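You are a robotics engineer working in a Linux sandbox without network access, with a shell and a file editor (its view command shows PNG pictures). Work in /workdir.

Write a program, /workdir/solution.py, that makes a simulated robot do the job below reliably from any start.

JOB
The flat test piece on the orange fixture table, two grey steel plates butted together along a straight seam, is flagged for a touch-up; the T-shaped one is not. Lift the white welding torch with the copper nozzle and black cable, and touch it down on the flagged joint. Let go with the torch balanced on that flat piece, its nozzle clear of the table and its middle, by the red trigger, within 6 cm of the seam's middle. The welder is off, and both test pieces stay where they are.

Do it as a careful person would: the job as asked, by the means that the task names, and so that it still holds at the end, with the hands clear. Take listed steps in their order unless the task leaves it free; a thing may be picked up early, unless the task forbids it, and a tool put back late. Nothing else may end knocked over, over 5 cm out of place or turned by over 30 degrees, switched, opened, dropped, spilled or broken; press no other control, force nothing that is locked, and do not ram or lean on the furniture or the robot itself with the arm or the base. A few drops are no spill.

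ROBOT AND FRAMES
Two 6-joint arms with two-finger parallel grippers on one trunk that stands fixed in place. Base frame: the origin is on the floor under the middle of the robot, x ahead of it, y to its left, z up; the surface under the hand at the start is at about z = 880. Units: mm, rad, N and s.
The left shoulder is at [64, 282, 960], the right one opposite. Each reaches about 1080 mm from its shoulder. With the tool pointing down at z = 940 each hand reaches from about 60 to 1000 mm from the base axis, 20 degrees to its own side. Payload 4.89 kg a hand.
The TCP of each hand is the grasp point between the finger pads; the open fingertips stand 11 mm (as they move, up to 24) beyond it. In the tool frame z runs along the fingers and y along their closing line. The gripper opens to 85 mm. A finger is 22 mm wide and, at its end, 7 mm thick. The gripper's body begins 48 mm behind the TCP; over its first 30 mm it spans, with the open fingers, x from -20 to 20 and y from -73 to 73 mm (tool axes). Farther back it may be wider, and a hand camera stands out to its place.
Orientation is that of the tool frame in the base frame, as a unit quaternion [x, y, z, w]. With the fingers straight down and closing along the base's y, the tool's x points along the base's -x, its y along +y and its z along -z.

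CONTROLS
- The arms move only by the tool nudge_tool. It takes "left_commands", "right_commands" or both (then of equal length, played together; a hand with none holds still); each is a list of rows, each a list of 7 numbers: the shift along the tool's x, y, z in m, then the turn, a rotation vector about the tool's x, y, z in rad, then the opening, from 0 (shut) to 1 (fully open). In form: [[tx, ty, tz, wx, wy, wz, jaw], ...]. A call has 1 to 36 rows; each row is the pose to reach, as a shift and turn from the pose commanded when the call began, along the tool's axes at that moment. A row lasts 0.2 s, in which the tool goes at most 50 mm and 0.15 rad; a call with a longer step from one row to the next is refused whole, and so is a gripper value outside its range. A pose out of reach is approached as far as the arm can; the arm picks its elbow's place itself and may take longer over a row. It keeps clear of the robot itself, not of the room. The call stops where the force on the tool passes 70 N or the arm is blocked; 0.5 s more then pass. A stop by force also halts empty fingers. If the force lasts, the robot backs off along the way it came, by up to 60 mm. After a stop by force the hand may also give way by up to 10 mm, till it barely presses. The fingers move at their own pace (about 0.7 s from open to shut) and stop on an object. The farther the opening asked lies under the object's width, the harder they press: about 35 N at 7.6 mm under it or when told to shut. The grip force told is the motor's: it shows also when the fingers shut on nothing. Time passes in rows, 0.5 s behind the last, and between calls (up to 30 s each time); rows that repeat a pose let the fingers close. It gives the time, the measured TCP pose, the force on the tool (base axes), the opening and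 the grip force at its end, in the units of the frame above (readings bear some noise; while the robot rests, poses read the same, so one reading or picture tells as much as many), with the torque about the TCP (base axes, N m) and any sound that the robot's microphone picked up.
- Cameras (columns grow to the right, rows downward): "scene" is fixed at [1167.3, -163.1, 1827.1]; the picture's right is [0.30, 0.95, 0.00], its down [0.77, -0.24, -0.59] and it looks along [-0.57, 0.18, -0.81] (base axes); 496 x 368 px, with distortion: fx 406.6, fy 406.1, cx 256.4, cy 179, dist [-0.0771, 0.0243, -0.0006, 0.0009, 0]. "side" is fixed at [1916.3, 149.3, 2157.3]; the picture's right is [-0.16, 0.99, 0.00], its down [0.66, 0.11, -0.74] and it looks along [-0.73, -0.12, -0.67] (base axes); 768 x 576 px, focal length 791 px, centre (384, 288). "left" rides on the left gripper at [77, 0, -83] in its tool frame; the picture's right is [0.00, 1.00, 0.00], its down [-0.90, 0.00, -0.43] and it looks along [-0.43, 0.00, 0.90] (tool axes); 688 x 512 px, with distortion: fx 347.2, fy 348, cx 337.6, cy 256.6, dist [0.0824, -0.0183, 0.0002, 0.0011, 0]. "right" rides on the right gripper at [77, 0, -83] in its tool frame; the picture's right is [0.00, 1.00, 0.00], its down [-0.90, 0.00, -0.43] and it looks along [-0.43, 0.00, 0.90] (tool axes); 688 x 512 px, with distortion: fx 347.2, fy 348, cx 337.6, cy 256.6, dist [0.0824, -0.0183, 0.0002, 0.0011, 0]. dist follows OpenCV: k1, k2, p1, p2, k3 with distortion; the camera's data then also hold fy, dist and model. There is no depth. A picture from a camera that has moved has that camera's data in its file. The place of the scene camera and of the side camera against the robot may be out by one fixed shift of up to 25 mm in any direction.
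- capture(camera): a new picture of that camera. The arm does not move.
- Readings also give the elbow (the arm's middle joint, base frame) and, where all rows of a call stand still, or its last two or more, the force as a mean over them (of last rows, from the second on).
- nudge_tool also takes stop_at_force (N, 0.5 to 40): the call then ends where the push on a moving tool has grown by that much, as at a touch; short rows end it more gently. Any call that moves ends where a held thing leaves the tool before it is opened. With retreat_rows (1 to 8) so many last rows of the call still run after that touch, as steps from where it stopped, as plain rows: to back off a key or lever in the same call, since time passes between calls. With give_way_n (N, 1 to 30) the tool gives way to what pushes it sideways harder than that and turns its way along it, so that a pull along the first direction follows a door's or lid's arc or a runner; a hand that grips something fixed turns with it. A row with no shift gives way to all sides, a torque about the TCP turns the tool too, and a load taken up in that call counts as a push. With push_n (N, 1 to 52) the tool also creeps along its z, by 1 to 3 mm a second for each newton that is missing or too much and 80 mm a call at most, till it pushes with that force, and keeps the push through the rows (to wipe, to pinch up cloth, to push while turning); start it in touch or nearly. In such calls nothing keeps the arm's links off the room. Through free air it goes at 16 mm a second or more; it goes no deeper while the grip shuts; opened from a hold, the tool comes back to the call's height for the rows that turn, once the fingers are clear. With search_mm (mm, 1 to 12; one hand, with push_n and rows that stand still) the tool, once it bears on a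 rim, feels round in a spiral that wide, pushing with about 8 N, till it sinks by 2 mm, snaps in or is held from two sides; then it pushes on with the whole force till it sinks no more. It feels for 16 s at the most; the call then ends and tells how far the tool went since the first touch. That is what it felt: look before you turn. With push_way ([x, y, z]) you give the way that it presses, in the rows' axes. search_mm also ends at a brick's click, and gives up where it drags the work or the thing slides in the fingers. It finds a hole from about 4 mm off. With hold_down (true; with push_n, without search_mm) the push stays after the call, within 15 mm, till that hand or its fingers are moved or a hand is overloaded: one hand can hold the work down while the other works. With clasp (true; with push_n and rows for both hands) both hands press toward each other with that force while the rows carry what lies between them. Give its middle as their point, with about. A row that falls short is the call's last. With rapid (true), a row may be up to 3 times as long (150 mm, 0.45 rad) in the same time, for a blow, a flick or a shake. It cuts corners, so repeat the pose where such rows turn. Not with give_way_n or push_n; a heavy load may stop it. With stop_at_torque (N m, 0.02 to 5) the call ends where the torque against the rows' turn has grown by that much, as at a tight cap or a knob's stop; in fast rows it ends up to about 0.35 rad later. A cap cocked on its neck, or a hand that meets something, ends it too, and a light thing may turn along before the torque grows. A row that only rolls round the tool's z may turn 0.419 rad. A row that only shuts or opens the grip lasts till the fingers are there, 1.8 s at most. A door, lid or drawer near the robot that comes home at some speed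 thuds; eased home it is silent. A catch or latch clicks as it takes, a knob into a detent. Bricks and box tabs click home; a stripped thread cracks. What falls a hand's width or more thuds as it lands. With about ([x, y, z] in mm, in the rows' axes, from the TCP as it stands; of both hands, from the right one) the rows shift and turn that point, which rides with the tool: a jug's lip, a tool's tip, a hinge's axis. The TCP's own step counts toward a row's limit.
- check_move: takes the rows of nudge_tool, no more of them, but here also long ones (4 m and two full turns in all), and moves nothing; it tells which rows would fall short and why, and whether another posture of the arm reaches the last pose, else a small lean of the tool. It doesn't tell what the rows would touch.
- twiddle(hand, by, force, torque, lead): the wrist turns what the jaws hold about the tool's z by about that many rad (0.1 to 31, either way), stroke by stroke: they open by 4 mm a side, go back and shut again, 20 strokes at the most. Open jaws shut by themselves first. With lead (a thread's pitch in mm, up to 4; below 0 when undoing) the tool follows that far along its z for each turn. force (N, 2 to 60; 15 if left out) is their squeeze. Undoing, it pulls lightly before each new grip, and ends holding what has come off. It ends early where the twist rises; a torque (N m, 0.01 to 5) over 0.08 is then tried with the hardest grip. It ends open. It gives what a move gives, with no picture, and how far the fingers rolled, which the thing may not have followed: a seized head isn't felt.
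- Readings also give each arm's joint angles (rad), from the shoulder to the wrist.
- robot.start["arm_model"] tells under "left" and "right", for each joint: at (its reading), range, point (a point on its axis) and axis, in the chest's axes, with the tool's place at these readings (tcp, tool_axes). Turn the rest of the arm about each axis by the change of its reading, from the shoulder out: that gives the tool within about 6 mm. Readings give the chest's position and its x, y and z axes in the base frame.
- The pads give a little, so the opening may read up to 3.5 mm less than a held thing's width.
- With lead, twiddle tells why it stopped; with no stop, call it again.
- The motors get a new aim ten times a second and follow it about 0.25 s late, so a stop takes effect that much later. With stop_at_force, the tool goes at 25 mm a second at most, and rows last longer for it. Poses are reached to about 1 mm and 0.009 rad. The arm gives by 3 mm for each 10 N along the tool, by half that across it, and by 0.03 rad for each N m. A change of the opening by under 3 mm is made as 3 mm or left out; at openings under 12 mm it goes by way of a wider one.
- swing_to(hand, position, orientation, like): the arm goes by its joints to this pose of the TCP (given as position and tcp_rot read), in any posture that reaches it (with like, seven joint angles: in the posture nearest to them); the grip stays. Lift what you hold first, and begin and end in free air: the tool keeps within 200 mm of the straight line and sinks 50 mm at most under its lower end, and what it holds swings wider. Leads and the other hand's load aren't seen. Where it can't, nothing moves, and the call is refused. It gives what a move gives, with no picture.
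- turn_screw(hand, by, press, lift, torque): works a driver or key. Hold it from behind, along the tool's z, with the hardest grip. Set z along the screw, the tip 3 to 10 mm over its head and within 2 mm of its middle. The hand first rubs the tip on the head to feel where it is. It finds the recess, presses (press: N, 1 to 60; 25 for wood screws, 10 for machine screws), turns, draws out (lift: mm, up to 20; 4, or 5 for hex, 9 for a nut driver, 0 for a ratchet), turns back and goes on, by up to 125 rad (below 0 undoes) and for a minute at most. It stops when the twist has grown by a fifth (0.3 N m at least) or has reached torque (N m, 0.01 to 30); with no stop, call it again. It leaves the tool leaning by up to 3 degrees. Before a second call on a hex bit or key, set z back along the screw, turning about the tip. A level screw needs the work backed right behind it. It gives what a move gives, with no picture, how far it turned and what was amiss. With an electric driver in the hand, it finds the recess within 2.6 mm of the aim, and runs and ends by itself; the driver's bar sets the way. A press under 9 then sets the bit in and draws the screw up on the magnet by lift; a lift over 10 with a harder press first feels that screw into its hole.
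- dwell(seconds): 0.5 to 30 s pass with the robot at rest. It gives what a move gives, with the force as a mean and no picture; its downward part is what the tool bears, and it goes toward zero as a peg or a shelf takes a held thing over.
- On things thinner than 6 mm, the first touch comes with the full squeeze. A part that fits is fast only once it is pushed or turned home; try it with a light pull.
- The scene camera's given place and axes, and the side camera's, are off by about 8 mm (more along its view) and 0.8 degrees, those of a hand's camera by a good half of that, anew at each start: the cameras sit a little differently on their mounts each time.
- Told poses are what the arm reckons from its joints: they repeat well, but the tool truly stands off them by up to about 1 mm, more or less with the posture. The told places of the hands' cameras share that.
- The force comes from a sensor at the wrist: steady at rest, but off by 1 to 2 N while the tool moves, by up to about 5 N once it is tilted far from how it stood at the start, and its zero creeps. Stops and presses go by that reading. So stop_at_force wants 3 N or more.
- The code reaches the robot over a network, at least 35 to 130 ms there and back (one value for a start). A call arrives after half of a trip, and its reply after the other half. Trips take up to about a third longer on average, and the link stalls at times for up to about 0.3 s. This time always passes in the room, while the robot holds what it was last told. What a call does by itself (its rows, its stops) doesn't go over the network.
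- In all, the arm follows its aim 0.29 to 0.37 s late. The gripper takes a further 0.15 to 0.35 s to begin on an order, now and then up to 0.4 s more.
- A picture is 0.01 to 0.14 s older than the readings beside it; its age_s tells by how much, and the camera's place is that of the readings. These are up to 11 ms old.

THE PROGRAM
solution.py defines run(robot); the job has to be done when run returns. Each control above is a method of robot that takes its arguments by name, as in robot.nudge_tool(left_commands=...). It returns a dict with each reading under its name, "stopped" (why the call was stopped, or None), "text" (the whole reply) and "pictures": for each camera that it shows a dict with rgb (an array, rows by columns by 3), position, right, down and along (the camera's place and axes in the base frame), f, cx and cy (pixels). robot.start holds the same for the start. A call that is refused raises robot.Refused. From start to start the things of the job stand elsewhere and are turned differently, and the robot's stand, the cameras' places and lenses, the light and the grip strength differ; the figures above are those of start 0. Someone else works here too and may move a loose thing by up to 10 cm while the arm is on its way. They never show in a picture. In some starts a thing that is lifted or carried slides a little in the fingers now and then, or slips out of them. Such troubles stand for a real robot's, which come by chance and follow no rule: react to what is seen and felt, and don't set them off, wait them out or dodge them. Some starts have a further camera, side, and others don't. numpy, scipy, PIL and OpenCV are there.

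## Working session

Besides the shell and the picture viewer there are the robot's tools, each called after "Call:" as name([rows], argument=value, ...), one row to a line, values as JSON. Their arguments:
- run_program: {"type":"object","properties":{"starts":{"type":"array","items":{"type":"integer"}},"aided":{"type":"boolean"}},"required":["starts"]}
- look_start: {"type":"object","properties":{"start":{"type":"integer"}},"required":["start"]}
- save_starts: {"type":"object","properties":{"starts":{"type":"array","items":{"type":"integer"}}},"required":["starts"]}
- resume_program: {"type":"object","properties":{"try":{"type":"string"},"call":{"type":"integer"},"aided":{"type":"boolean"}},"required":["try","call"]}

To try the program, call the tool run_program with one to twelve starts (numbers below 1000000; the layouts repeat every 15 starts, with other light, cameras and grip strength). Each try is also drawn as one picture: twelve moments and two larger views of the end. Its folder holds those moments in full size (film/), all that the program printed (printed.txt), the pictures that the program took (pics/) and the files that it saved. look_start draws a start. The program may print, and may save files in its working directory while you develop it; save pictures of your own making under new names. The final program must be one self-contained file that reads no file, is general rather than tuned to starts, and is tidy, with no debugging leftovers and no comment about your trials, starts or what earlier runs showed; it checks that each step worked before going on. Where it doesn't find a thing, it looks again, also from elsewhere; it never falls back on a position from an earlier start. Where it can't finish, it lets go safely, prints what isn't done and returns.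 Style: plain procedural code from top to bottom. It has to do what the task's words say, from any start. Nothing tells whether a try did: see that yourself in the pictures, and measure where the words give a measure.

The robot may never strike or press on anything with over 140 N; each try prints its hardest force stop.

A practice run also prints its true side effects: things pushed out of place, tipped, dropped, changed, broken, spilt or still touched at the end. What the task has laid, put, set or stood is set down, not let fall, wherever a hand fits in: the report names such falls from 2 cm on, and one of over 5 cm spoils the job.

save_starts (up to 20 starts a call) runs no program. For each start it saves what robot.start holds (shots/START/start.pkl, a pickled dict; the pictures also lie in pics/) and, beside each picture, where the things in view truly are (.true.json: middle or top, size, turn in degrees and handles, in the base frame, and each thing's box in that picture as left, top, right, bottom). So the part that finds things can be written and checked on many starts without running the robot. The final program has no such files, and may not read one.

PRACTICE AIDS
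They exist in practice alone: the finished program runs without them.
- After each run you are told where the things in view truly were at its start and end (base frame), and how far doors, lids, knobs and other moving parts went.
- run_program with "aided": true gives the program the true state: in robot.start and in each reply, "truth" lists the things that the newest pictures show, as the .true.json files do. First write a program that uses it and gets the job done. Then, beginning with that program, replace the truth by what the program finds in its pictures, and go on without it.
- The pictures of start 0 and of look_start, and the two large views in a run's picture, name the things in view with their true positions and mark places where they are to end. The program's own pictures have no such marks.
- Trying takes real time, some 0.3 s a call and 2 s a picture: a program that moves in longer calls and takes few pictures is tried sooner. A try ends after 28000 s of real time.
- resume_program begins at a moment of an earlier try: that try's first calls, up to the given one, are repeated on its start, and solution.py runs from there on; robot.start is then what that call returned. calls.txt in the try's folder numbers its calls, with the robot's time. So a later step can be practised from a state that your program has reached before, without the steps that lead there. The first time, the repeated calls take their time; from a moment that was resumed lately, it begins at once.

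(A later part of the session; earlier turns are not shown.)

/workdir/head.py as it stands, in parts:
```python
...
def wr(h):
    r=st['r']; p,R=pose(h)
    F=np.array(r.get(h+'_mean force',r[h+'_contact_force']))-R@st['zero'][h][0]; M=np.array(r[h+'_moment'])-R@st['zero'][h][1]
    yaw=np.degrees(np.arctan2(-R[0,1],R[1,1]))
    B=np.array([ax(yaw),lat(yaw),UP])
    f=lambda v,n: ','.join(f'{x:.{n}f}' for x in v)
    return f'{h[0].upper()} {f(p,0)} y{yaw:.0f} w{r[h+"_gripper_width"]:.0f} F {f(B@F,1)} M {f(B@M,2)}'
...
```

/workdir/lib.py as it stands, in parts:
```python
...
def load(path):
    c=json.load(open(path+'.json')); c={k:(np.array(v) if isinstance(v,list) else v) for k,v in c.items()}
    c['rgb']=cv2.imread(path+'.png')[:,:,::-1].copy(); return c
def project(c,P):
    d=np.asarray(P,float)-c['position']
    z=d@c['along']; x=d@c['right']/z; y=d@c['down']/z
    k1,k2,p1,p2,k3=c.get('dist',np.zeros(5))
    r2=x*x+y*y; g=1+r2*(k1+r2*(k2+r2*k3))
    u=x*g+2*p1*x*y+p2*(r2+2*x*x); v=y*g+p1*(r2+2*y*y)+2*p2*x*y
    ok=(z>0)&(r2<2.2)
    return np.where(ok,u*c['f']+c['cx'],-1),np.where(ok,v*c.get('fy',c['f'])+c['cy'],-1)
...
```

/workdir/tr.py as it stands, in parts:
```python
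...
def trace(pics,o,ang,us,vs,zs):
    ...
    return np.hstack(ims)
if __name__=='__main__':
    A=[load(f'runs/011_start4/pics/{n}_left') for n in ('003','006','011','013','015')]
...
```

View /tmp/m.png

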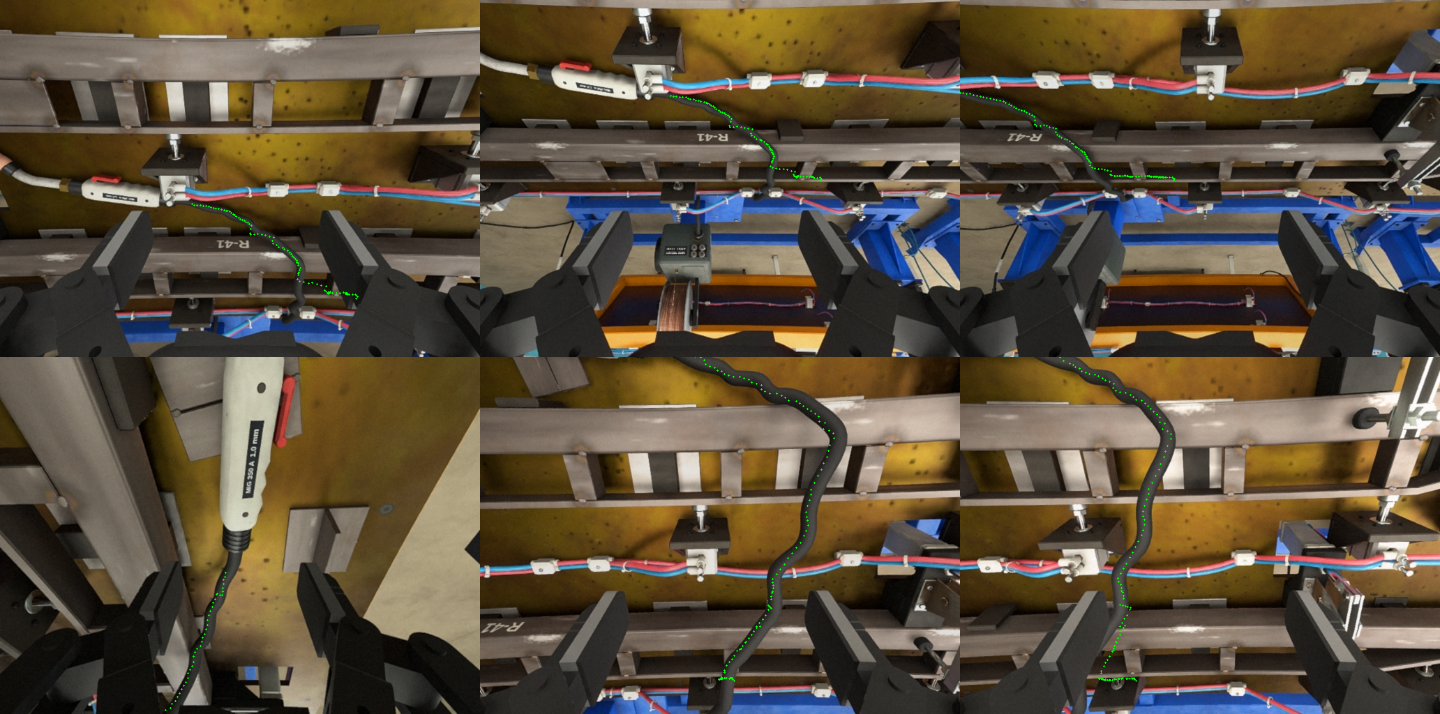

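```bash
cd /workdir && sed -n '/^def run/,$p' runs/005_start0/solution.py | head -50; for s in 0 9; do echo == $s; cut -c1-150 runs/005_start$s/printed.txt | tail -32; done
```

```text
def run(robot):
    st['r']=robot.start; st['robot']=robot
    T={t['name']:t for t in robot.start['truth']}
    h=np.array(T['welding torch']['handles'][0]); pc=np.array(T['butt joint test piece']['centre'])
    r=move('left',[450,620,1200],down(0),1)
    go([700,-150,1120],80,1,step=45,hold=0)
    go(h+[-20,0,100],80,.85,step=40,hold=0); T=truth()
    h=np.array(T['welding torch']['handles'][0])
    go(h+[0,0,50],80,.85,step=40,hold=0)
    go(h+[0,0,9],80,.85); tare()
    go(h+[0,0,9],80,0,hold=5,tag='shut'); truth()
    go(h+[0,0,30],80,tag='lift')
    go(h+[0,0,60],80,tag='lift')
    go(h+[-15,0,120],78,tag='lift'); truth()
    if st['r']['right_gripper_width']<20: return
    p0=h+[-60,20,150]
    go(p0,72,tag='up')
    Y=45
    g=pc+50*ax(Y); g[2]=1040
    for k in (.25,.5,.75,1):
        go(p0+(g-p0)*k,70-(70-Y)*k,tag='carry')
        if st['r']['right_gripper_width']<20: return
    go(g+[-80,40,0],Y,tag='over'); truth('side')
    go(g+[-40,20,-30],Y,tag='back'); 
    go(g+[0,0,-60],Y,tag='back'); truth('side')
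    for y in (30,45,60,75,90,75):
        q=pc+50*ax(y); q[2]=980
        go(q,y,tag='scan')
    truth('side')
    q[2]=935
    go(q,75,tag='low'); truth('side')
    for z in (925,920,916,912):
        q[2]=z; go(q,75,tag='down')
    truth()
    go(pose('right')[0],75,.85,hold=6,tag='open'); truth()
    go(pose('right')[0]+[0,0,120],75,.85,tag='away'); truth(); truth('side')
== 0
lift       t=22 p=[913. -85. 956.] yaw=80 w=36.9 Fxyz=[  1.1  -0.  -11.7] Fst=[0.2 1. ] M(s,t,z)=[ 0.17  0.   -0.33] 
lift       t=24 p=[ 897.  -85. 1016.] yaw=78 w=36.9 Fxyz=[  1.4   0.2 -12. ] Fst=[0.5 1.3] M(s,t,z)=[ 0.27 -0.2  -0.41] 
      TRUE centre [851.0, -161.0, 998.0] yaw 78.0 H [898.0, -85.0, 1006.0] nozzle [809.0, -298.0, 986.0] [972.0, 1000.0] trig [863.0, -123.0, 1002.0] 
up         t=26 p=[ 853.  -66. 1046.] yaw=72 w=36.9 Fxyz=[  2.2   1.  -13.8] Fst=[1.6 1.8] M(s,t,z)=[ 0.24 -0.42 -0.5 ] 
carry      t=29 p=[ 762.  -10. 1045.] yaw=63 w=37.2 Fxyz=[  5.    0.7 -13.8] Fst=[2.9 4.1] M(s,t,z)=[ 0.05 -0.17 -0.98] 
carry      t=31 p=[ 669.   45. 1043.] yaw=57 w=38.8 Fxyz=[ 10.4   0.3 -13.8] Fst=[6.  8.5] M(s,t,z)=[ 0.08 -0.09 -1.43] 
carry      t=34 p=[ 573.   99. 1043.] yaw=51 w=39.9 Fxyz=[ 10.8   1.1 -13.2] Fst=[7.6 7.8] M(s,t,z)=[-0.05 -0.12 -1.38] 
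carry      t=36 p=[ 481.  157. 1039.] yaw=45 w=39.9 Fxyz=[ 11.6   0.3 -13.6] Fst=[8.4 8. ] M(s,t,z)=[ 0.28 -0.12 -1.16] 
over       t=39 p=[ 402.  197. 1039.] yaw=45 w=39.9 Fxyz=[ 10.7  -0.7 -13.4] Fst=[7.1 8.1] M(s,t,z)=[ 0.39 -0.19 -1.29] 
      TRUE centre [318.0, 173.0, 1021.0] yaw 36.0 H [404.0, 198.0, 1027.0] nozzle [195.0, 99.0, 1003.0] [989.0, 1018.0] trig [352.0, 192.0, 1026.0] [0
back       t=41 p=[ 440.  181. 1012.] yaw=46 w=39.9 Fxyz=[  5.4  -0.2 -12.7] Fst=[3.6 4. ] M(s,t,z)=[ 0.28  0.01 -0.66] 
back       t=43 p=[483. 160. 981.] yaw=46 w=38.4 Fxyz=[  3.1  -0.2 -11.5] Fst=[2.  2.3] M(s,t,z)=[ 0.22  0.09 -0.55] 
      TRUE centre [404.0, 129.0, 947.0] yaw 44.0 H [485.0, 161.0, 967.0] nozzle [293.0, 47.0, 905.0] [887.0, 922.0] trig [435.0, 151.0, 959.0] [0.69, 
scan       t=45 p=[489. 149. 980.] yaw=31 w=36.9 Fxyz=[  2.3   0.6 -11.8] Fst=[2.3 0.7] M(s,t,z)=[ 0.21  0.03 -0.15] 
scan       t=47 p=[484. 159. 980.] yaw=44 w=36.9 Fxyz=[  3.6  -0.2 -11.7] Fst=[2.4 2.7] M(s,t,z)=[ 0.35 -0.06 -0.62] 
scan       t=50 p=[473. 166. 980.] yaw=58 w=37.2 Fxyz=[  6.3  -2.  -11.9] Fst=[1.6 6.4] M(s,t,z)=[ 0.58  0.06 -1.32] 
scan       t=52 p=[460. 171. 980.] yaw=74 w=42.2 Fxyz=[  8.6  -1.9 -12.9] Fst=[0.6 8.7] M(s,t,z)=[ 0.67  0.01 -1.83] 
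scan       t=54 p=[449. 173. 979.] yaw=89 w=47.1 Fxyz=[ 12.4  -3.  -12.8] Fst=[-2.7 12.5] M(s,t,z)=[ 0.73  0.22 -2.5 ] 
scan       t=57 p=[457. 174. 981.] yaw=77 w=47.1 Fxyz=[  6.   -1.8 -12.6] Fst=[-0.4  6.2] M(s,t,z)=[ 0.5   0.19 -1.27] 
      TRUE centre [389.0, 128.0, 950.0] yaw 58.0 H [460.0, 179.0, 968.0] nozzle [300.0, 21.0, 910.0] [893.0, 927.0] trig [414.0, 156.0, 961.0] [0.83, 
low        t=59 p=[460. 173. 940.] yaw=75 w=47.1 Fxyz=[ 3.   1.3 -3.7] Fst=[2.  2.6] M(s,t,z)=[ 0.54 -0.36 -1.29] 
      TRUE centre [390.0, 129.0, 914.0] yaw 55.0 H [463.0, 179.0, 927.0] nozzle [296.0, 24.0, 883.0] [867.0, 898.0] trig [416.0, 158.0, 922.0] [0.81, 
down       t=60 p=[461. 172. 925.] yaw=75 w=47.1 Fxyz=[ 4.9  1.  -2. ] Fst=[2.2 4.5] M(s,t,z)=[ 0.18 -0.19 -1.29] 
down       t=62 p=[460. 172. 922.] yaw=75 w=47.1 Fxyz=[5.9 1.4 1.2] Fst=[2.9 5.4] M(s,t,z)=[ 0.18 -0.18 -1.31] 
down       t=63 p=[460. 173. 921.] yaw=75 w=47.1 Fxyz=[4.5 1.1 9.7] Fst=[2.2 4.1] M(s,t,z)=[ 0.07 -0.1  -1.35] 
down       t=65 p=[460. 173. 918.] yaw=75 w=46.7 Fxyz=[ 5.   3.5 21.4] Fst=[4.7 3.9] M(s,t,z)=[ 0.36 -0.23 -1.35] 
      TRUE centre [390.0, 127.0, 904.0] yaw 54.0 H [463.0, 179.0, 905.0] nozzle [298.0, 17.0, 904.0] [892.0, 915.0] trig [416.0, 157.0, 904.0] [0.81, 
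open       t=68 p=[459. 172. 905.] yaw=76 w=73.3 Fxyz=[ 4.  -1.2  3.9] Fst=[-0.2  4.2] M(s,t,z)=[ 0.01 -0.05 -0.36] 
      TRUE centre [371.0, 131.0, 903.0] yaw 38.0 H [456.0, 160.0, 910.0] nozzle [252.0, 52.0, 889.0] [875.0, 904.0] trig [405.0, 152.0, 906.0] [0.61, 
away       t=71 p=[ 457.  172. 1020.] yaw=75 w=73.0 Fxyz=[-0.9 -0.4  0.4] Fst=[-0.6 -0.8] M(s,t,z)=[-0.09  0.06 -0.04] 
      TRUE centre [369.0, 171.0, 918.0] yaw 16.0 H [458.0, 172.0, 918.0] nozzle [230.0, 138.0, 898.0] [877.0, 919.0] trig [407.0, 179.0, 923.0] [0.34,
      TRUE centre [369.0, 171.0, 918.0] yaw 16.0 H [458.0, 172.0, 918.0] nozzle [230.0, 138.0, 898.0] [877.0, 919.0] trig [407.0, 179.0, 923.0] [0.34,
== 9
lift       t=21 p=[ 863. -134.  956.] yaw=80 w=36.7 Fxyz=[  1.4   0.3 -12.4] Fst=[0.5 1.3] M(s,t,z)=[ 0.14  0.06 -0.31] 
lift       t=24 p=[ 848. -136. 1016.] yaw=78 w=36.7 Fxyz=[  2.    0.5 -13.3] Fst=[0.9 1.8] M(s,t,z)=[ 0.28 -0.2  -0.43] 
      TRUE centre [802.0, -213.0, 1000.0] yaw 78.0 H [849.0, -137.0, 1006.0] nozzle [760.0, -351.0, 990.0] [976.0, 1003.0] trig [814.0, -176.0, 1003.0
up         t=26 p=[ 803. -115. 1045.] yaw=72 w=36.7 Fxyz=[  2.6   0.4 -13.7] Fst=[1.2 2.3] M(s,t,z)=[ 0.3  -0.29 -0.55] 
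carry      t=28 p=[ 740.  -67. 1045.] yaw=63 w=36.7 Fxyz=[  3.7   0.5 -14. ] Fst=[2.1 3.1] M(s,t,z)=[ 0.25 -0.36 -0.72] 
carry      t=30 p=[ 678.  -17. 1042.] yaw=57 w=37.1 Fxyz=[  6.9   0.2 -14.1] Fst=[3.9 5.6] M(s,t,z)=[ 0.14 -0.18 -1.11] 
carry      t=32 p=[ 615.   32. 1042.] yaw=51 w=37.1 Fxyz=[  9.5  -0.1 -14. ] Fst=[5.9 7.4] M(s,t,z)=[-0.01  0.02 -1.4 ] 
carry      t=35 p=[ 552.   81. 1040.] yaw=45 w=38.1 Fxyz=[ 11.4  -0.7 -13.9] Fst=[7.6 8.6] M(s,t,z)=[-0.02  0.18 -1.44] 
over       t=37 p=[ 470.  121. 1040.] yaw=45 w=38.1 Fxyz=[ 10.7  -0.3 -13.6] Fst=[7.3 7.8] M(s,t,z)=[ 0.15  0.02 -1.42] 
      TRUE centre [388.0, 87.0, 1030.0] yaw 41.0 H [471.0, 120.0, 1031.0] nozzle [272.0, 1.0, 1029.0] [1017.0, 1041.0] trig [420.0, 110.0, 1031.0] [0.
back       t=39 p=[ 510.  105. 1011.] yaw=46 w=37.7 Fxyz=[  5.2  -0.  -12.7] Fst=[3.5 3.8] M(s,t,z)=[ 0.15 -0.05 -0.69] 
back       t=41 p=[553.  84. 981.] yaw=46 w=37.1 Fxyz=[  2.9   0.3 -12.2] Fst=[2.2 1.9] M(s,t,z)=[ 0.03  0.12 -0.39] 
      TRUE centre [472.0, 49.0, 953.0] yaw 44.0 H [553.0, 83.0, 970.0] nozzle [362.0, -36.0, 916.0] [899.0, 933.0] trig [503.0, 72.0, 963.0] [0.7, -0.
scan       t=44 p=[560.  74. 980.] yaw=31 w=36.4 Fxyz=[  2.6   1.3 -12.2] Fst=[2.9 0.3] M(s,t,z)=[-0.06 -0.    0.  ] 
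scan       t=46 p=[554.  82. 979.] yaw=44 w=36.4 Fxyz=[  5.4  -0.1 -12.7] Fst=[3.8 3.7] M(s,t,z)=[ 0.23 -0.12 -0.65] 
scan       t=48 p=[544.  91. 980.] yaw=58 w=36.7 Fxyz=[  9.3  -0.8 -13.3] Fst=[4.2 8.3] M(s,t,z)=[ 0.48 -0.14 -1.54] 
scan       t=51 p=[529.  95. 980.] yaw=74 w=39.1 Fxyz=[  9.7  -1.  -12.9] Fst=[1.7 9.6] M(s,t,z)=[ 0.53  0.06 -1.9 ] 
scan       t=53 p=[516.  98. 980.] yaw=90 w=42.5 Fxyz=[  9.6  -1.  -13.2] Fst=[-1.   9.6] M(s,t,z)=[ 0.65  0.16 -1.84] 
scan       t=55 p=[529.  97. 980.] yaw=77 w=42.5 Fxyz=[  3.7  -0.5 -12.4] Fst=[0.3 3.7] M(s,t,z)=[ 0.17  0.22 -0.88] 
      TRUE centre [467.0, 39.0, 955.0] yaw 65.0 H [530.0, 100.0, 970.0] nozzle [393.0, -80.0, 919.0] [903.0, 935.0] trig [488.0, 71.0, 964.0] [0.89, -
low        t=57 p=[530.  97. 940.] yaw=75 w=42.2 Fxyz=[ 3.2  0.4 -4.8] Fst=[1.2 3. ] M(s,t,z)=[ 0.35 -0.11 -0.81] 
      TRUE centre [466.0, 40.0, 918.0] yaw 63.0 H [531.0, 99.0, 930.0] nozzle [388.0, -79.0, 891.0] [876.0, 906.0] trig [488.0, 72.0, 926.0] [0.88, -0
down       t=59 p=[530.  97. 936.] yaw=75 w=42.2 Fxyz=[ 3.4  2.2 17.3] Fst=[3.  2.7] M(s,t,z)=[ 0.59 -0.17 -0.9 ] 
down       t=61 p=[531.  97. 932.] yaw=75 w=42.2 Fxyz=[-0.1  2.3 39.2] Fst=[ 2.2 -0.7] M(s,t,z)=[ 0.36  0.17 -1.08] 
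down       t=62 p=[530.  96. 917.] yaw=75 w=40.8 Fxyz=[ 0.1  3.5 42.5] Fst=[ 3.4 -0.8] M(s,t,z)=[ 0.39 -0.18 -1.12] 
down       t=64 p=[530.  97. 916.] yaw=75 w=41.1 Fxyz=[ 0.9  4.1 49.7] Fst=[ 4.2 -0.2] M(s,t,z)=[ 0.52 -0.32 -1.17] 
      TRUE centre [468.0, 38.0, 913.0] yaw 64.0 H [532.0, 99.0, 921.0] nozzle [392.0, -84.0, 891.0] [876.0, 906.0] trig [489.0, 70.0, 919.0] [0.88, -0
open       t=66 p=[531.  97. 911.] yaw=75 w=57.5 Fxyz=[-2.6  1.1 20.4] Fst=[ 0.4 -2.8] M(s,t,z)=[-0.07  0.04 -0.02] stopped in row 3 (right hand): the
      TRUE centre [467.0, 33.0, 920.0] yaw 62.0 H [533.0, 93.0, 929.0] nozzle [387.0, -84.0, 892.0] [877.0, 908.0] trig [490.0, 65.0, 928.0] [0.85, -0
away       t=69 p=[ 531.   97. 1031.] yaw=75 w=72.8 Fxyz=[-0.2 -0.1 -0.6] Fst=[-0.2 -0.1] M(s,t,z)=[0.03 0.07 0.  ] 
      TRUE centre [467.0, 33.0, 920.0] yaw 62.0 H [533.0, 93.0, 929.0] nozzle [387.0, -84.0, 892.0] [877.0, 908.0] trig [490.0, 65.0, 928.0] [0.85, -0
      TRUE centre [467.0, 33.0, 920.0] yaw 62.0 H [533.0, 93.0, 929.0] nozzle [387.0, -84.0, 892.0] [877.0, 908.0] trig [490.0, 65.0, 928.0] [0.85, -0
```

```bash
cd /workdir && python3 - <<'EOF'
import numpy as np, glob
from lib import *
off={0:(0,0),7:(0,0),10:(0,0),13:(0,0),1:(-50,0),2:(0,-50),5:(0,-50),6:(0,-50),14:(0,-50),3:(0,-100),8:(0,-100),11:(0,-100),4:(-50,-100),9:(-50,-50),12:(50,-50)}
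for s in range(15):
  for n in ('scene','side'):
    c=load(f'shots/{s}/pics/000_{n}'); h,w=c['rgb'].shape[:2]; o=np.r_[off[s],0]
    vis=[]
    for P in [(1250,235,920),(1330,235,850),(1380,235,600),(1400,200,300),(1600,100,200)]:
        u,v=project(c,np.array(P)+o); vis.append(int(0<u<w and 0<v<h))
    if sum(vis): print(s,n,(c['position']-o).round(),vis)
EOF
```

```text
3 side [1934. -403. 2046.] [1, 1, 0, 0, 0]
6 scene [ 829. -552. 1770.] [0, 0, 0, 1, 0]
11 scene [1418. -255. 1542.] [1, 0, 0, 0, 0]
12 side [1974. -630. 1875.] [1, 1, 0, 0, 0]
```

```bash
cd /workdir && python3 - <<'EOF'
import numpy as np, glob
from lib import *
off={0:(0,0),3:(0,-100),12:(50,-50)}
ims=[]
for s in (0,3,12):
    c=load(f'shots/{s}/pics/000_side'); o=np.r_[off[s],0]
    im=c['rgb'][:,:,::-1]; u,v=project(c,np.array([1040,235,960])+o); u=int(u); v=int(v)
    x0=min(max(u-130,0),768-260); y0=576-260
    cr=cv2.resize((255*(im[y0:,x0:x0+260]/255.)**0.6).astype('u1'),None,fx=2.2,fy=2.2,interpolation=cv2.INTER_CUBIC)
    for P,col in [((x,235,z),(0,255,0) if z==959 else (255,255,0)) for x in (1012,1132,1200,1300) for z in (959,889)]:
        a,b=project(c,np.array(P)+o); cv2.circle(cr,(int((a-x0)*2.2),int((b-y0)*2.2)),3,col,-1)
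    ims.append(cr); print(s,x0,y0)
cv2.imwrite('/tmp/m.png',np.hstack(ims))
EOF
```

```text
0 379 316
3 466 316
12 496 316
```

View /tmp/m.png

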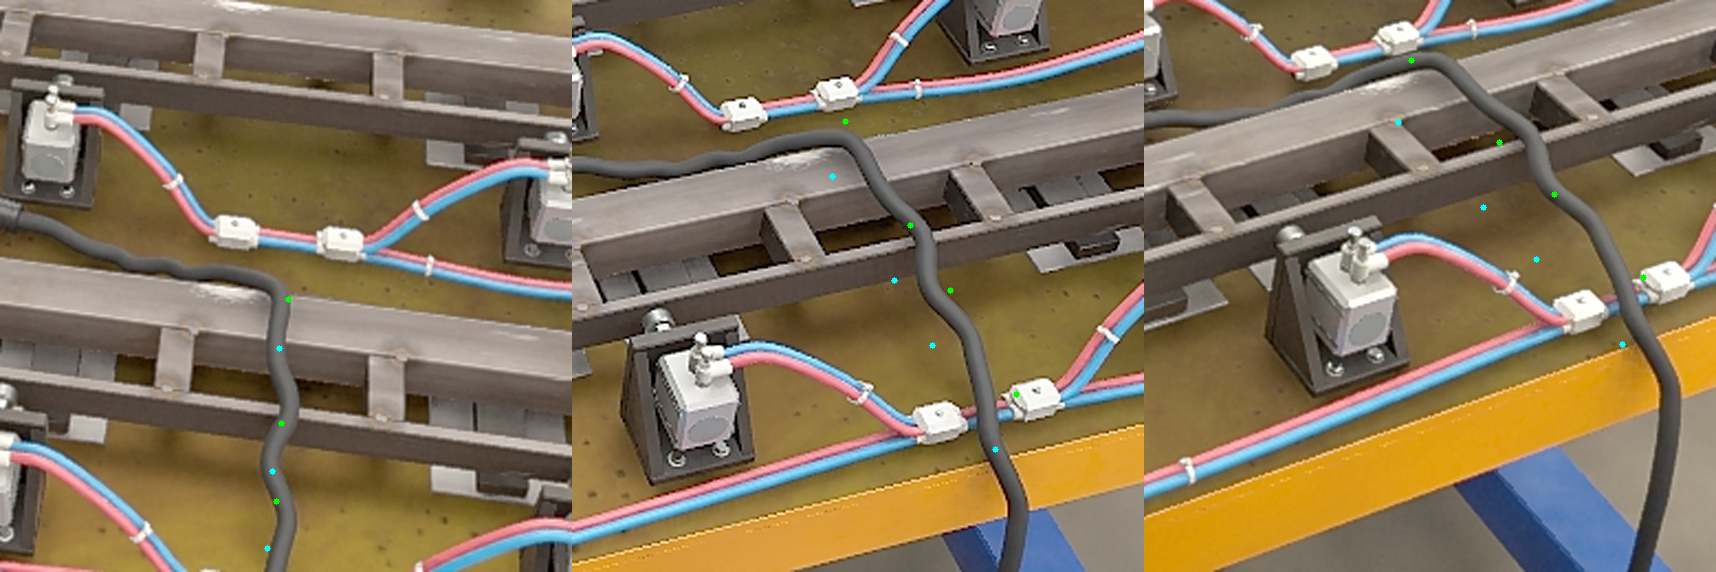

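```bash
cd /workdir && cat > rod.py <<'EOF'
import os; os.environ['OPENBLAS_NUM_THREADS']='1'
import numpy as np, copy
from scipy.spatial.transform import Rotation as Rot
from scipy.linalg import cho_factor, cho_solve
from scipy.interpolate import PchipInterpolator
def ax(y): return np.array([np.cos(np.radians(y)),np.sin(np.radians(y)),0])
def lat(y): return np.array([np.sin(np.radians(y)),-np.cos(np.radians(y)),0])
UP=np.array([0,0,1.]); B0=np.array([ax(80),lat(80),UP])
def rv(v): return Rot.from_rotvec(v).as_matrix()
def tor(yaw,pitch=0,roll=0): # pitch>0 nose down, roll>0 trigger up
    return rv(UP*np.radians(yaw-80))@rv(lat(80)*np.radians(pitch))@rv(ax(80)*np.radians(roll))
def skew(v):
    S=np.zeros(v.shape+(3,)); S[...,0,1]=-v[...,2];S[...,0,2]=v[...,1];S[...,1,0]=v[...,2];S[...,1,2]=-v[...,0];S[...,2,0]=-v[...,1];S[...,2,1]=v[...,0]; return S
def logm(R):
    a=np.stack([R[...,2,1]-R[...,1,2],R[...,0,2]-R[...,2,0],R[...,1,0]-R[...,0,1]],-1)/2
    s=np.linalg.norm(a,axis=-1); c=(np.trace(R,axis1=-2,axis2=-1)-1)/2
    return a*(np.arctan2(s,c)/np.maximum(s,1e-12))[...,None]
def expm(w):
    t=np.linalg.norm(w,axis=-1)[:,None,None]+1e-12; K=skew(w)
    return np.eye(3)+np.sin(t)/t*K+(1-np.cos(t))/t**2*K@K
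PAR=dict(EI=2.5e5,w=0.005,mu=0.5,m=10.,sc=-35.,zb=200.,mut=0.7,xe=1335.,EIfar=1.)
class Rod:
    def __init__(s,pc=(500,180),**kw):
        s.P=P={**PAR,**kw}; zb=P['zb']; xe=P['xe']
        pts=np.array([(928,2,896),(934,55,896),(945,105,899),(964,142,907),(984,180,923),(1001,213,946),(1028,234,961),(1080,236,961),(1132,238,961),(1200,235,950),(1270,235,927),(xe+3,235,893),(xe+35,235,840),(xe+50,230,700),(xe+70,215,zb+150),(xe+130,190,zb+30),(xe+230,160,zb),(xe+330,130,zb+60),(xe+400,110,zb+250),(xe+430,100,zb+450)],float)
        L=np.r_[0,np.cumsum(np.linalg.norm(np.diff(pts,axis=0),axis=1))]
        u=np.r_[np.arange(0,480,30.),np.arange(480,1100,45.)]; u=np.r_[u,np.linspace(u[-1],L[-1],11)[1:]]
        X=PchipInterpolator(L,pts)(u); s.u=u; s.p=np.array([913,-85,896.])
        s.d=np.diff(np.vstack([s.p,X]),axis=0); s.n=len(s.d); s.R=np.tile(np.eye(3),(s.n,1,1)); s.end=X[-1].copy()
        l=np.linalg.norm(s.d,axis=1); l[0]=0; s.k=P['EI']/((l[1:]+l[:-1])/2)*np.where(u[:-1]>450,P['EIfar'],1); s.W=P['w']*l; s.W[0]=P['m']
        s.c=s.d/2; s.c[0]=np.array([P['sc'],-3,0])@B0
        s.Wafter=s.W[::-1].cumsum()[::-1]-s.W
        s.boxes=np.array([[400,-900,800,xe,1400,880],[662,-700,900,782,1200,950],[1012,-700,900,1132,1200,950],[807,435,880,822,515,985],[822,455,880,885,495,995],[807,-25,880,822,55,985],[822,-5,880,885,35,995],[pc[0]-44,pc[1]-44,870,pc[0]+44,pc[1]+44,888],[490,390,880,500,490,925],[-500,-2000,-100,3000,2000,0]],float)
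        T=[(a,b,0,16.5) for a in np.arange(-78,50,9.) for b in (-3.5,3.5)]+[(-100,0,0,14),(-172,0,0,8),(-207,-25,0,11),(-252,-57,0,10),(-65,-27,0,6),(80,0,0,11)]
        T=np.array(T); s.tv=T[:,:3]@B0; s.tr=T[:,3]
        s.right=None; s.left=None; s.vel=None
        K=np.zeros((s.n,s.n)); i=np.arange(s.n-1); np.add.at(K,(i,i),s.k); np.add.at(K,(i+1,i+1),s.k); K[i,i+1]=-s.k; K[i+1,i]=-s.k
        s.K=np.zeros((3+3*s.n,)*2); s.K[3:,3:]=np.kron(K,np.eye(3))
    def fk(s,p,R):
        D=np.einsum('ijk,ik->ij',R,s.d); return D,p+np.cumsum(D,0)-D
    def nodes(s):
        D,b=s.fk(s.p,s.R); return b+D
    def cands(s,p,R):
        D,b=s.fk(p,R); i=np.arange(1,s.n); I=[np.zeros(len(s.tv),int),i]; V=[s.tv,s.d[1:]]; r=[s.tr,np.full(s.n-1,9.)]
        I=np.concatenate(I);V=np.concatenate(V);r=np.concatenate(r)
        X=b[I]+np.einsum('ijk,ik->ij',R[I],V)
        q=np.clip(X[:,None],s.boxes[None,:,:3],s.boxes[None,:,3:]); dist=np.linalg.norm(X[:,None]-q,axis=2)-r[:,None]
        a,c=np.nonzero(dist<8); I,V,r,Bx=I[a],V[a],r[a],c
        lo=s.boxes[None,:,:3];hi=s.boxes[None,:,3:]; t=np.full((s.n-1,len(s.boxes),1),.5); Dd=D[1:,None]; bb=b[1:,None]; l2=(Dd**2).sum(2,keepdims=True)
        ts=np.linspace(0,1,21)[:,None,None,None]; X=bb+ts*Dd; dd=np.linalg.norm(X-np.clip(X,lo,hi),axis=3); t=ts[dd.argmin(0),0,0]
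        for _ in range(3):
            X=bb+t*Dd; q=np.clip(X,lo,hi); act=(X!=q); den=(Dd**2*act).sum(2,keepdims=True)
            t=np.clip(t-np.clip(((X-q)*Dd).sum(2,keepdims=True)/np.maximum(den,1e-6),-.05,.05),0,1)
        X=bb+t*Dd; dist=np.linalg.norm(X-np.clip(X,lo,hi),axis=2)-9
        a,c=np.nonzero((dist<8)&(t[...,0]>.02)&(t[...,0]<.98))
        return np.r_[I,a+1],np.vstack([V,s.d[a+1]*t[a,c]]),np.r_[r,np.full(len(a),9.)],np.r_[Bx,c]
    def gap(s,X,r,Bx):
        lo,hi=s.boxes[Bx,:3],s.boxes[Bx,3:]; v=X-np.clip(X,lo,hi); d=np.linalg.norm(v,axis=1); n=v/np.maximum(d,1e-9)[:,None]
        ins=d<1e-9; n[ins]=UP; d[ins]=(X-hi)[ins,2]
        return d-r,n
    def solve(s,it=60,tol=0.03):
        p0,R0=s.p.copy(),s.R.copy(); D0,b0=s.fk(p0,R0); KC=4.; EPS=.15; mu0=s.P['mu']
        p,R=p0,R0; Nmem=getattr(s,'Nmem',{})
        for k in range(it):
            I,V,r,Bx=s.cands(p,R); M=len(I); mu=np.where(I==0,s.P['mut'],mu0)
            tI=[s.n-1];tV=[s.d[-1]];tP=[s.end];tK=[2.]; rot=[(s.n-1,np.eye(3),2e3)]
            if s.right: tI+=[0];tV+=[np.zeros(3)];tP+=[s.right[0]];tK+=[6.]; rot+=[(0,s.right[1],1e5)]
            if s.left: m=s.left[2]; tI+=[m];tV+=[s.d[m]/2];tP+=[s.left[0]];tK+=[6.]; rot+=[(m,s.left[1],3e4)] if s.left[1] is not None else []
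            AI=np.r_[I,tI]; AV=np.vstack([V,tV]); tP=np.array(tP); tK=np.array(tK)
            Xold=b0[I]+np.einsum('ijk,ik->ij',R0[I],V)
            def pts(p,R):
                D,b=s.fk(p,R); own=np.einsum('ijk,ik->ij',R[AI],AV); return D,b,own,b[AI]+own
            D,b,own,X=pts(p,R); g,n=s.gap(X[:M],r,Bx); N=KC*np.maximum(-g,0)
            key=list(zip(I,Bx,(V==s.d[I]).all(1)*1+np.where(I==0,np.round(V[:,0]*7+V[:,1]*3),0)))
            Nl=np.array([0.7*Nmem.get(q,0)+0.3*min(x,30) for q,x in zip(key,N)]); Nmem=dict(zip(key,Nl)); fN=mu*Nl
            def energy(p,R):
                D,b,own,X=pts(p,R); g,_=s.gap(X[:M],r,Bx); u=X[:M]-Xold; u=u-n*(u*n).sum(1)[:,None]
                e=(s.k*(logm(R[1:]@R[:-1].transpose(0,2,1))**2).sum(1)).sum()/2+(s.W*(b[:,2]+np.einsum('ik,ik->i',R[:,2],s.c))).sum()
                e+=KC/2*(np.minimum(g,0)**2).sum()+(fN*np.sqrt((u*u).sum(1)+EPS**2)).sum()+(tK*((X[M:]-tP)**2).sum(1)).sum()/2
                return e+sum(kk/2*(logm(R[i]@Q.T)**2).sum() for i,Q,kk in rot)
            u=X[:M]-Xold; u=u-n*(u*n).sum(1)[:,None]; un=np.sqrt((u*u).sum(1)+EPS**2)
            G=np.vstack([-N[:,None]*n+(fN/un)[:,None]*u,tK[:,None]*(X[M:]-tP)])
            nn=n[:,:,None]*n[:,None]; Hs=np.concatenate([(KC*(g<0.05))[:,None,None]*nn+(fN/un)[:,None,None]*(np.eye(3)-nn-.85*u[:,:,None]*u[:,None]/(un**2)[:,None,None]),tK[:,None,None]*np.eye(3)])
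            J=np.zeros((len(AI),s.n+1,3,3)); J[:,0]=np.eye(3); J[:,1:]=(np.arange(s.n)[None]<AI[:,None])[:,:,None,None]*-skew(D)[None]; J[np.arange(len(AI)),AI+1]=-skew(own)
            J=J.transpose(0,2,1,3).reshape(len(AI),3,-1); Jf=J.reshape(-1,J.shape[2])
            grad=Jf.T@G.ravel(); H=s.K+Jf.T@(Hs@J).reshape(Jf.shape)
            rb=logm(R[1:]@R[:-1].transpose(0,2,1))*s.k[:,None]; gr=grad[3:].reshape(-1,3); gr[1:]+=rb; gr[:-1]-=rb
            gr+=np.cross(s.Wafter[:,None]*D+s.W[:,None]*np.einsum('ijk,ik->ij',R,s.c),UP); grad[2]+=s.W.sum()
            Ga=np.zeros((s.n,3)); np.add.at(Ga,AI,G); Ga=Ga[::-1].cumsum(0)[::-1]-Ga+s.Wafter[:,None]*UP
            dg=np.repeat(np.maximum(-(Ga*D).sum(1),0),3)+15; dg[:3]+=300
            for i,Q,kk in rot: gr[i]+=kk*logm(R[i]@Q.T); dg[3*i:3*i+3]+=kk
            H[np.diag_indices_from(H)]+=np.r_[[.02]*3,dg]
            st=-cho_solve(cho_factor(H,check_finite=False),grad,check_finite=False); w=st[3:].reshape(-1,3)
            mv=np.abs(st[:3]+np.cumsum(np.cross(w,D),0)).max(); a=min(1,7/max(mv,1e-9)); e0=energy(p,R)
            for _ in range(8):
                p1,R1=p+a*st[:3],expm(a*w)@R
                if energy(p1,R1)<=e0+1e-3: break
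                a/=2
            p,R=p1,R1
            if mv<tol and np.abs(Nl-N).max(initial=0)<.3: break
        s.p,s.R,s.Nmem=p,R,Nmem; s.its=k; s.con=(I,Bx,N)
    def pose(s):
        a=s.R[0]@ax(80); t=s.R[0]@lat(80); return np.degrees([np.arctan2(a[1],a[0]),np.arcsin(a[2]),-np.arcsin(t[2])])
    def wr(s,h='right'):
        if h=='right': F=6*(s.p-s.right[0]); M=1e5*logm(s.R[0]@s.right[1].T)/1e3; y=s.pose()[0]; B=np.array([ax(y),lat(y),UP]); return B@F,B@M
        m=s.left[2]; X=s.nodes(); return 6*((X[m]+X[m-1])/2-s.left[0]),(30*logm(s.R[m]@s.left[1].T) if s.left[1] is not None else np.zeros(3))
    def grab(s,u,rot=True):
        m=int(np.searchsorted(s.u,u)); X=s.nodes(); s.left=((X[m]+X[m-1])/2,s.R[m].copy() if rot else None,m)
    def move(s,right=None,left=None,step=18):
        ra,la=s.right,s.left; n=1
        for a,b in ((ra,right),(la,left)):
            if b: n=max(n,np.linalg.norm(np.array(b[0])-a[0])/step,np.linalg.norm(logm(b[1]@a[1].T))*300/step if a[1] is not None else 0)
        n=int(np.ceil(n))
        for u in np.arange(1,n+1)/n:
            mix=lambda a,b:(a[0]+(np.array(b[0])-a[0])*u,rv(logm(b[1]@a[1].T)*u)@a[1] if a[1] is not None else None)
            if right: s.right=mix(ra,right)
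            if left: s.left=(*mix(la,left),la[2])
            s.solve(it=25 if u<1 else 60,tol=.15 if u<1 else .03)
    def settle(s,n=4):
        for _ in range(n): s.solve(it=50)
    def clear(s):
        X=s.p+s.tv@s.R[0].T; return (X[-5:-2,2]-s.tr[-5:-2]-880).min()
    def say(s,tag=''):
        f=lambda v,n=0: ','.join(f'{x:.{n}f}' for x in v); X=s.nodes(); k=np.searchsorted(s.u,270)
        o=f'{tag:8s} H {f(s.p)} ypr {f(s.pose())} kink {f(X[k])} top {X[:30,2].max():.0f} clr {s.clear():.0f}'
        if s.right: F,M=s.wr(); o+=f' F {f(F,1)} M {f(M,2)}'
        if s.left: F,M=s.wr('left'); o+=f' | L {f(F,1)} M {f(M,2)}'
        return o
if __name__=='__main__':
    import time; t=time.time()
    r=Rod((590,284)); r.settle(); print(r.say('start'),time.time()-t)
    r.right=(r.p.copy(),r.R[0].copy())
    for p,y,pi,ro,obs in [((914,-85,946),80,1,1,'0.2,1.3,-12.5 M .20,.01,-.35'),((893,-86,1020),73,2,3,'.5,.6,-13.4 M .29,-.21,-.12'),((840,-61,1024),55,2,4,'.7,.2,-13.2 M .24,-.28,.11'),((741,1,1025),40,2,6,'2.9,1.3,-13.2 M .18,-.30,-.08'),((604,89,1020),28,3,8,'11.2,5.6,-13.8 M .17,-.21,-.73'),((454,170,1001),27,4,10,'8.1,3.9,-12.2 M .25,.14,-.42'),((455,170,955),27,7.7,10,'7.8,3.3,-11.9 M .18,.06,-.38 kink 785,264,1023')]:
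        r.move((p,tor(y,pi,ro))); print(r.say(),'<>',obs,r.its)
    print(time.time()-t)
EOF
python3 rod.py
```

```text
start    H 913,-85,896 ypr 80,0,0 kink 1024,232,966 top 966 clr 5 0.04436802864074707
         H 914,-85,944 ypr 80,1,1 kink 1046,232,979 top 979 clr 50 F 0.7,1.7,-12.4 M 0.12,-0.26,-0.38 <> 0.2,1.3,-12.5 M .20,.01,-.35 13
         H 894,-86,1018 ypr 73,2,3 kink 1064,219,1023 top 1023 clr 122 F 2.4,3.1,-14.2 M 0.26,-0.73,-0.58 <> .5,.6,-13.4 M .29,-.21,-.12 9
         H 840,-61,1022 ypr 55,2,4 kink 1069,209,1028 top 1028 clr 127 F 3.1,1.5,-14.0 M 0.20,-0.73,-0.02 <> .7,.2,-13.2 M .24,-.28,.11 26
         H 742,1,1023 ypr 40,2,6 kink 1034,203,1025 top 1025 clr 129 F 6.8,3.3,-14.9 M 0.18,-0.87,-0.32 <> 2.9,1.3,-13.2 M .18,-.30,-.08 15
         H 609,89,1017 ypr 27,2,8 kink 944,205,1010 top 1020 clr 122 F 25.8,11.9,-18.2 M 0.23,-1.44,-1.76 <> 11.2,5.6,-13.8 M .17,-.21,-.73 14
         H 457,170,999 ypr 26,4,10 kink 794,272,1026 top 1026 clr 99 F 16.6,9.4,-14.2 M 0.22,-0.75,-1.41 <> 8.1,3.9,-12.2 M .25,.14,-.42 56
         H 458,170,953 ypr 26,7,10 kink 791,272,1006 top 1006 clr 40 F 15.0,8.5,-13.1 M 0.29,-0.70,-1.25 <> 7.8,3.3,-11.9 M .18,.06,-.38 kink 785,264,1023 39
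0.7759385108947754
```

```bash
cd /workdir && cat > fit.py <<'EOF'
from rod import *
import sys
def sim(P,verbose=False):
    r=Rod((590,284),**P); r.settle(); r.right=(r.p.copy(),r.R[0].copy()); E=[]
    def cmp(F,M,LF=None,w=1):
        f,m=r.wr(); F=np.array(F); M=np.array(M)+[.01*F[1],-.01*F[0],0]
        E.extend(w*(f-F)/[1.5,1.5,.7]); E.extend(w*(m-M)/[.1,.15,.2])
        if LF is not None: E.extend((r.wr('left')[0]-LF)/[2,2,.8])
        if verbose: print(r.say(),'<>',F,M.round(2),LF)
    for p,y,pi,ro,F,M in [((914,-85,947),80,1,1,(.2,1.3,-12.3),(.18,.02,-.33)),((893,-86,1021),73,3,3,(.5,.6,-13.4),(.29,-.21,-.12)),((840,-61,1025),55,3,4,(.7,.2,-13.2),(.24,-.28,.11)),((741,1,1026),40,2,6,(2.9,1.3,-13.2),(.18,-.3,-.08)),((603,89,1021),28,2,8,(11.2,5.6,-13.8),(.17,-.21,-.73)),((453,170,1002),27,4,10,(8.1,3.9,-12.2),(.25,.14,-.42)),((454,170,957),27,7.7,10,(7.8,3.3,-11.9),(.18,.06,-.38))]:
        r.move((p,tor(y,pi,ro))); cmp(F,M)
    X=r.nodes(); E.append((np.interp(855,X[:25,0],X[:25,2])-1015)/8); E.append((np.interp(855,X[:25,0],X[:25,1])-235)/15)
    r.grab(np.interp(855,X[:25,0],r.u[:25])); Q=r.left[1]; dl=r.left[0]-[854,235,1016]
    if verbose: print(r.left[0],r.u[r.left[2]])
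    for p,y,pi,ro,l,ly,F,M,LF in [((454,170,982),27,7.7,10,(854,236,1040),0,(12,4.6,-11.3),(.34,.08,-.33),(-2,-1.2,-2.6)),((483,268,982),58,7,9,(779,510,1045),0,(7.3,1.3,-12.1),(-.04,-.06,.18),(3.1,-10.4,-.3)),((514,366,981),88,6.8,8.6,(647,700,1048),5,(3.7,-2,-12.2),(-.29,.05,.57),(8.6,-8.3,.2)),((585,337,971),88,6.8,8,(716,671,1038),5,(3.7,-1.9,-12.1),(-.28,-.06,.56),(5.6,-5.9,.9)),((585,337,917),88,5,8,(717,671,984),5,(3.1,-1.9,-12.2),(-.26,.03,.6),(5.4,-5.2,1.8))]:
        r.move((p,tor(y,pi,ro)),(np.array(l)+dl*[1,0,0],rv(UP*np.radians(ly))@Q)); cmp(F,M,LF)
    r.move(((587,335,906),tor(86.5,1.5,8)),(np.array([717,670,973])+dl*[1,0,0],r.left[1])); r.left=None; r.settle()
    f,m=r.wr(); E.extend([(m[0]+.3)/.07,(m[2]+.23)/.2,(f[0]-1)/1.5])
    if verbose: print(r.say('Lrel'))
    r.right=None; r.settle(6); X=r.nodes()
    E.extend([(r.pose()[0]-82)/4,(r.pose()[2]+17.5)/4,(X[:30,2].max()-1053)/8,(np.interp(695,X[:25,0],X[:25,2])-999)/8,(np.interp(850,X[:25,0],X[:25,1])-563)/25,(np.interp(1040,X[:28,0],X[:28,1])-500)/25])
    if verbose: print(r.say('free')); print(' '.join('(%.0f,%.0f,%.0f)'%tuple(x) for x in X[6:32:2])); print(np.round(E[-9:],1))
    E=np.array(E); return np.log1p(E**2/2).sum()*2
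lo=dict(EI=.8e5,w=.002,mu=.2,m=8,sc=-70,zb=20,xe=1300,EIfar=.3); hi=dict(EI=5e5,w=.009,mu=1.1,m=12,sc=-15,zb=550,xe=1360,EIfar=2.5)
K=list(lo)
def f(x):
    try: return sim({k:lo[k]+(hi[k]-lo[k])*v for k,v in zip(K,x)})
    except Exception as e: return 1e4
if __name__=='__main__':
    from multiprocessing import Pool
    rng=np.random.default_rng(0); m=np.full(len(K),.45); C=np.eye(len(K))*.25**2; best=(1e9,0)
    with Pool(2) as p:
        for g in range(14):
            X=np.clip(rng.multivariate_normal(m,C,26),0,1); v=np.array(p.map(f,X)); o=v.argsort()[:7]
            if v[o[0]]<best[0]: best=(v[o[0]],X[o[0]])
            d=X[o]-m; C=.6*C+.4*d.T@d/7; m=X[o].mean(0); print(g,v[o[0]].round(),np.median(v).round(),m.round(2),flush=True)
    P={k:round(float(lo[k]+(hi[k]-lo[k])*v),5) for k,v in zip(K,best[1])}; print(P); sim(P,True)
EOF
timeout 560 python3 fit.py
```

```text
0 99.0 284.0 [0.39 0.28 0.2  0.37 0.49 0.54 0.36 0.26]
1 97.0 189.0 [0.22 0.12 0.2  0.43 0.55 0.47 0.39 0.29]
2 100.0 154.0 [0.18 0.08 0.15 0.51 0.62 0.44 0.44 0.32]
3 103.0 133.0 [0.22 0.12 0.21 0.45 0.51 0.49 0.43 0.29]
4 91.0 115.0 [0.17 0.04 0.26 0.6  0.62 0.5  0.52 0.37]
5 88.0 129.0 [0.15 0.03 0.27 0.75 0.64 0.37 0.58 0.45]
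6 91.0 109.0 [0.13 0.06 0.18 0.86 0.76 0.37 0.69 0.48]
7 88.0 105.0 [0.13 0.03 0.21 0.74 0.7  0.51 0.68 0.44]
8 84.0 100.0 [0.13 0.03 0.26 0.71 0.63 0.41 0.55 0.47]
9 78.0 97.0 [0.13 0.04 0.25 0.7  0.63 0.44 0.51 0.49]
10 85.0 99.0 [0.12 0.06 0.25 0.7  0.61 0.44 0.48 0.47]
11 83.0 95.0 [0.09 0.05 0.24 0.71 0.74 0.42 0.5  0.5 ]
12 83.0 92.0 [0.08 0.05 0.23 0.73 0.78 0.35 0.53 0.56]
13 80.0 90.0 [0.11 0.06 0.22 0.72 0.74 0.38 0.5  0.49]
{'EI': 111888.8455, 'w': 0.002, 'mu': 0.38217, 'm': 11.24562, 'sc': -27.37869, 'zb': 240.84857, 'xe': 1331.6959, 'EIfar': 1.7879}
         H 914,-85,945 ypr 80,1,1 kink 1048,231,979 top 979 clr 51 F 0.3,0.8,-12.3 M 0.04,0.03,-0.19 <> [  0.2   1.3 -12.3] [ 0.19  0.02 -0.33] None
         H 893,-86,1019 ypr 73,3,3 kink 1063,218,1027 top 1027 clr 119 F 0.8,1.2,-13.1 M 0.11,-0.20,-0.22 <> [  0.5   0.6 -13.4] [ 0.3  -0.22 -0.12] None
         H 840,-61,1023 ypr 55,3,4 kink 1075,202,1031 top 1031 clr 123 F 0.8,0.5,-13.1 M 0.09,-0.20,-0.01 <> [  0.7   0.2 -13.2] [ 0.24 -0.29  0.11] None
         H 741,1,1024 ypr 40,2,6 kink 1036,196,1032 top 1032 clr 129 F 2.3,1.4,-13.3 M 0.07,-0.21,-0.14 <> [  2.9   1.3 -13.2] [ 0.19 -0.33 -0.08] None
         H 605,89,1019 ypr 28,2,8 kink 940,203,1022 top 1022 clr 125 F 9.4,4.9,-14.0 M 0.08,-0.33,-0.74 <> [ 11.2   5.6 -13.8] [ 0.23 -0.32 -0.73] None
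         H 455,170,1000 ypr 27,4,10 kink 790,268,1040 top 1040 clr 99 F 7.9,4.6,-12.7 M 0.11,-0.10,-0.69 <> [  8.1   3.9 -12.2] [ 0.29  0.06 -0.42] None
         H 455,170,955 ypr 27,8,10 kink 787,267,1019 top 1027 clr 41 F 7.3,4.3,-12.2 M 0.15,-0.09,-0.64 <> [  7.8   3.3 -11.9] [ 0.21 -0.02 -0.38] None
[ 855.35912794  239.04522212 1012.68056267] 360.0
         H 455,170,980 ypr 27,8,10 kink 787,264,1046 top 1046 clr 66 F 7.4,4.5,-12.0 M 0.16,-0.05,-0.68 | L 0.2,0.3,-1.0 M 0.03,0.07,0.01 <> [ 12.    4.6 -11.3] [ 0.39 -0.04 -0.33] (-2, -1.2, -2.6)
         H 484,269,980 ypr 58,7,9 kink 709,526,1048 top 1061 clr 68 F 5.4,1.3,-12.3 M 0.01,-0.05,-0.17 | L 3.0,-6.4,-0.2 M -0.19,-0.08,0.22 <> [  7.3   1.3 -12.1] [-0.03 -0.13  0.18] (3.1, -10.4, -0.3)
         H 514,367,979 ypr 88,7,8 kink 576,700,1048 top 1053 clr 67 F 5.9,-0.2,-12.2 M -0.08,-0.06,0.08 | L 8.3,-8.9,-1.1 M -0.18,-0.16,0.45 <> [  3.7  -2.  -12.2] [-0.31  0.01  0.57] (8.6, -8.3, 0.2)
         H 585,338,969 ypr 88,7,8 kink 644,672,1038 top 1065 clr 57 F 5.5,-0.5,-12.3 M -0.08,-0.08,0.13 | L 4.0,-6.9,0.5 M -0.27,-0.32,0.46 <> [  3.7  -1.9 -12.1] [-0.3  -0.1   0.56] (5.6, -5.9, 0.9)
         H 585,338,915 ypr 88,5,8 kink 645,671,983 top 1029 clr 9 F 5.9,-0.2,-11.9 M -0.08,0.04,0.08 | L 3.3,-7.3,0.7 M -0.28,-0.46,0.48 <> [  3.1  -1.9 -12.2] [-0.28 -0.    0.6 ] (5.4, -5.2, 1.8)
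Lrel     H 587,336,906 ypr 86,1,8 kink 712,611,1013 top 1065 clr 13 F 4.4,0.5,-0.2 M -0.12,-0.13,-0.32
free     H 589,335,905 ypr 84,0,-3 kink 711,612,1016 top 1065 clr 10
(655,577,955) (687,606,997) (738,605,1019) (796,587,1029) (851,566,1039) (906,545,1049) (991,514,1065) (1076,501,1051) (1155,507,1009) (1235,511,965) (1310,517,912) (1370,525,845) (1428,540,736)
[ 2.6 -0.4  2.3  0.5  3.6  1.4  0.5  0.1  0.1]
```

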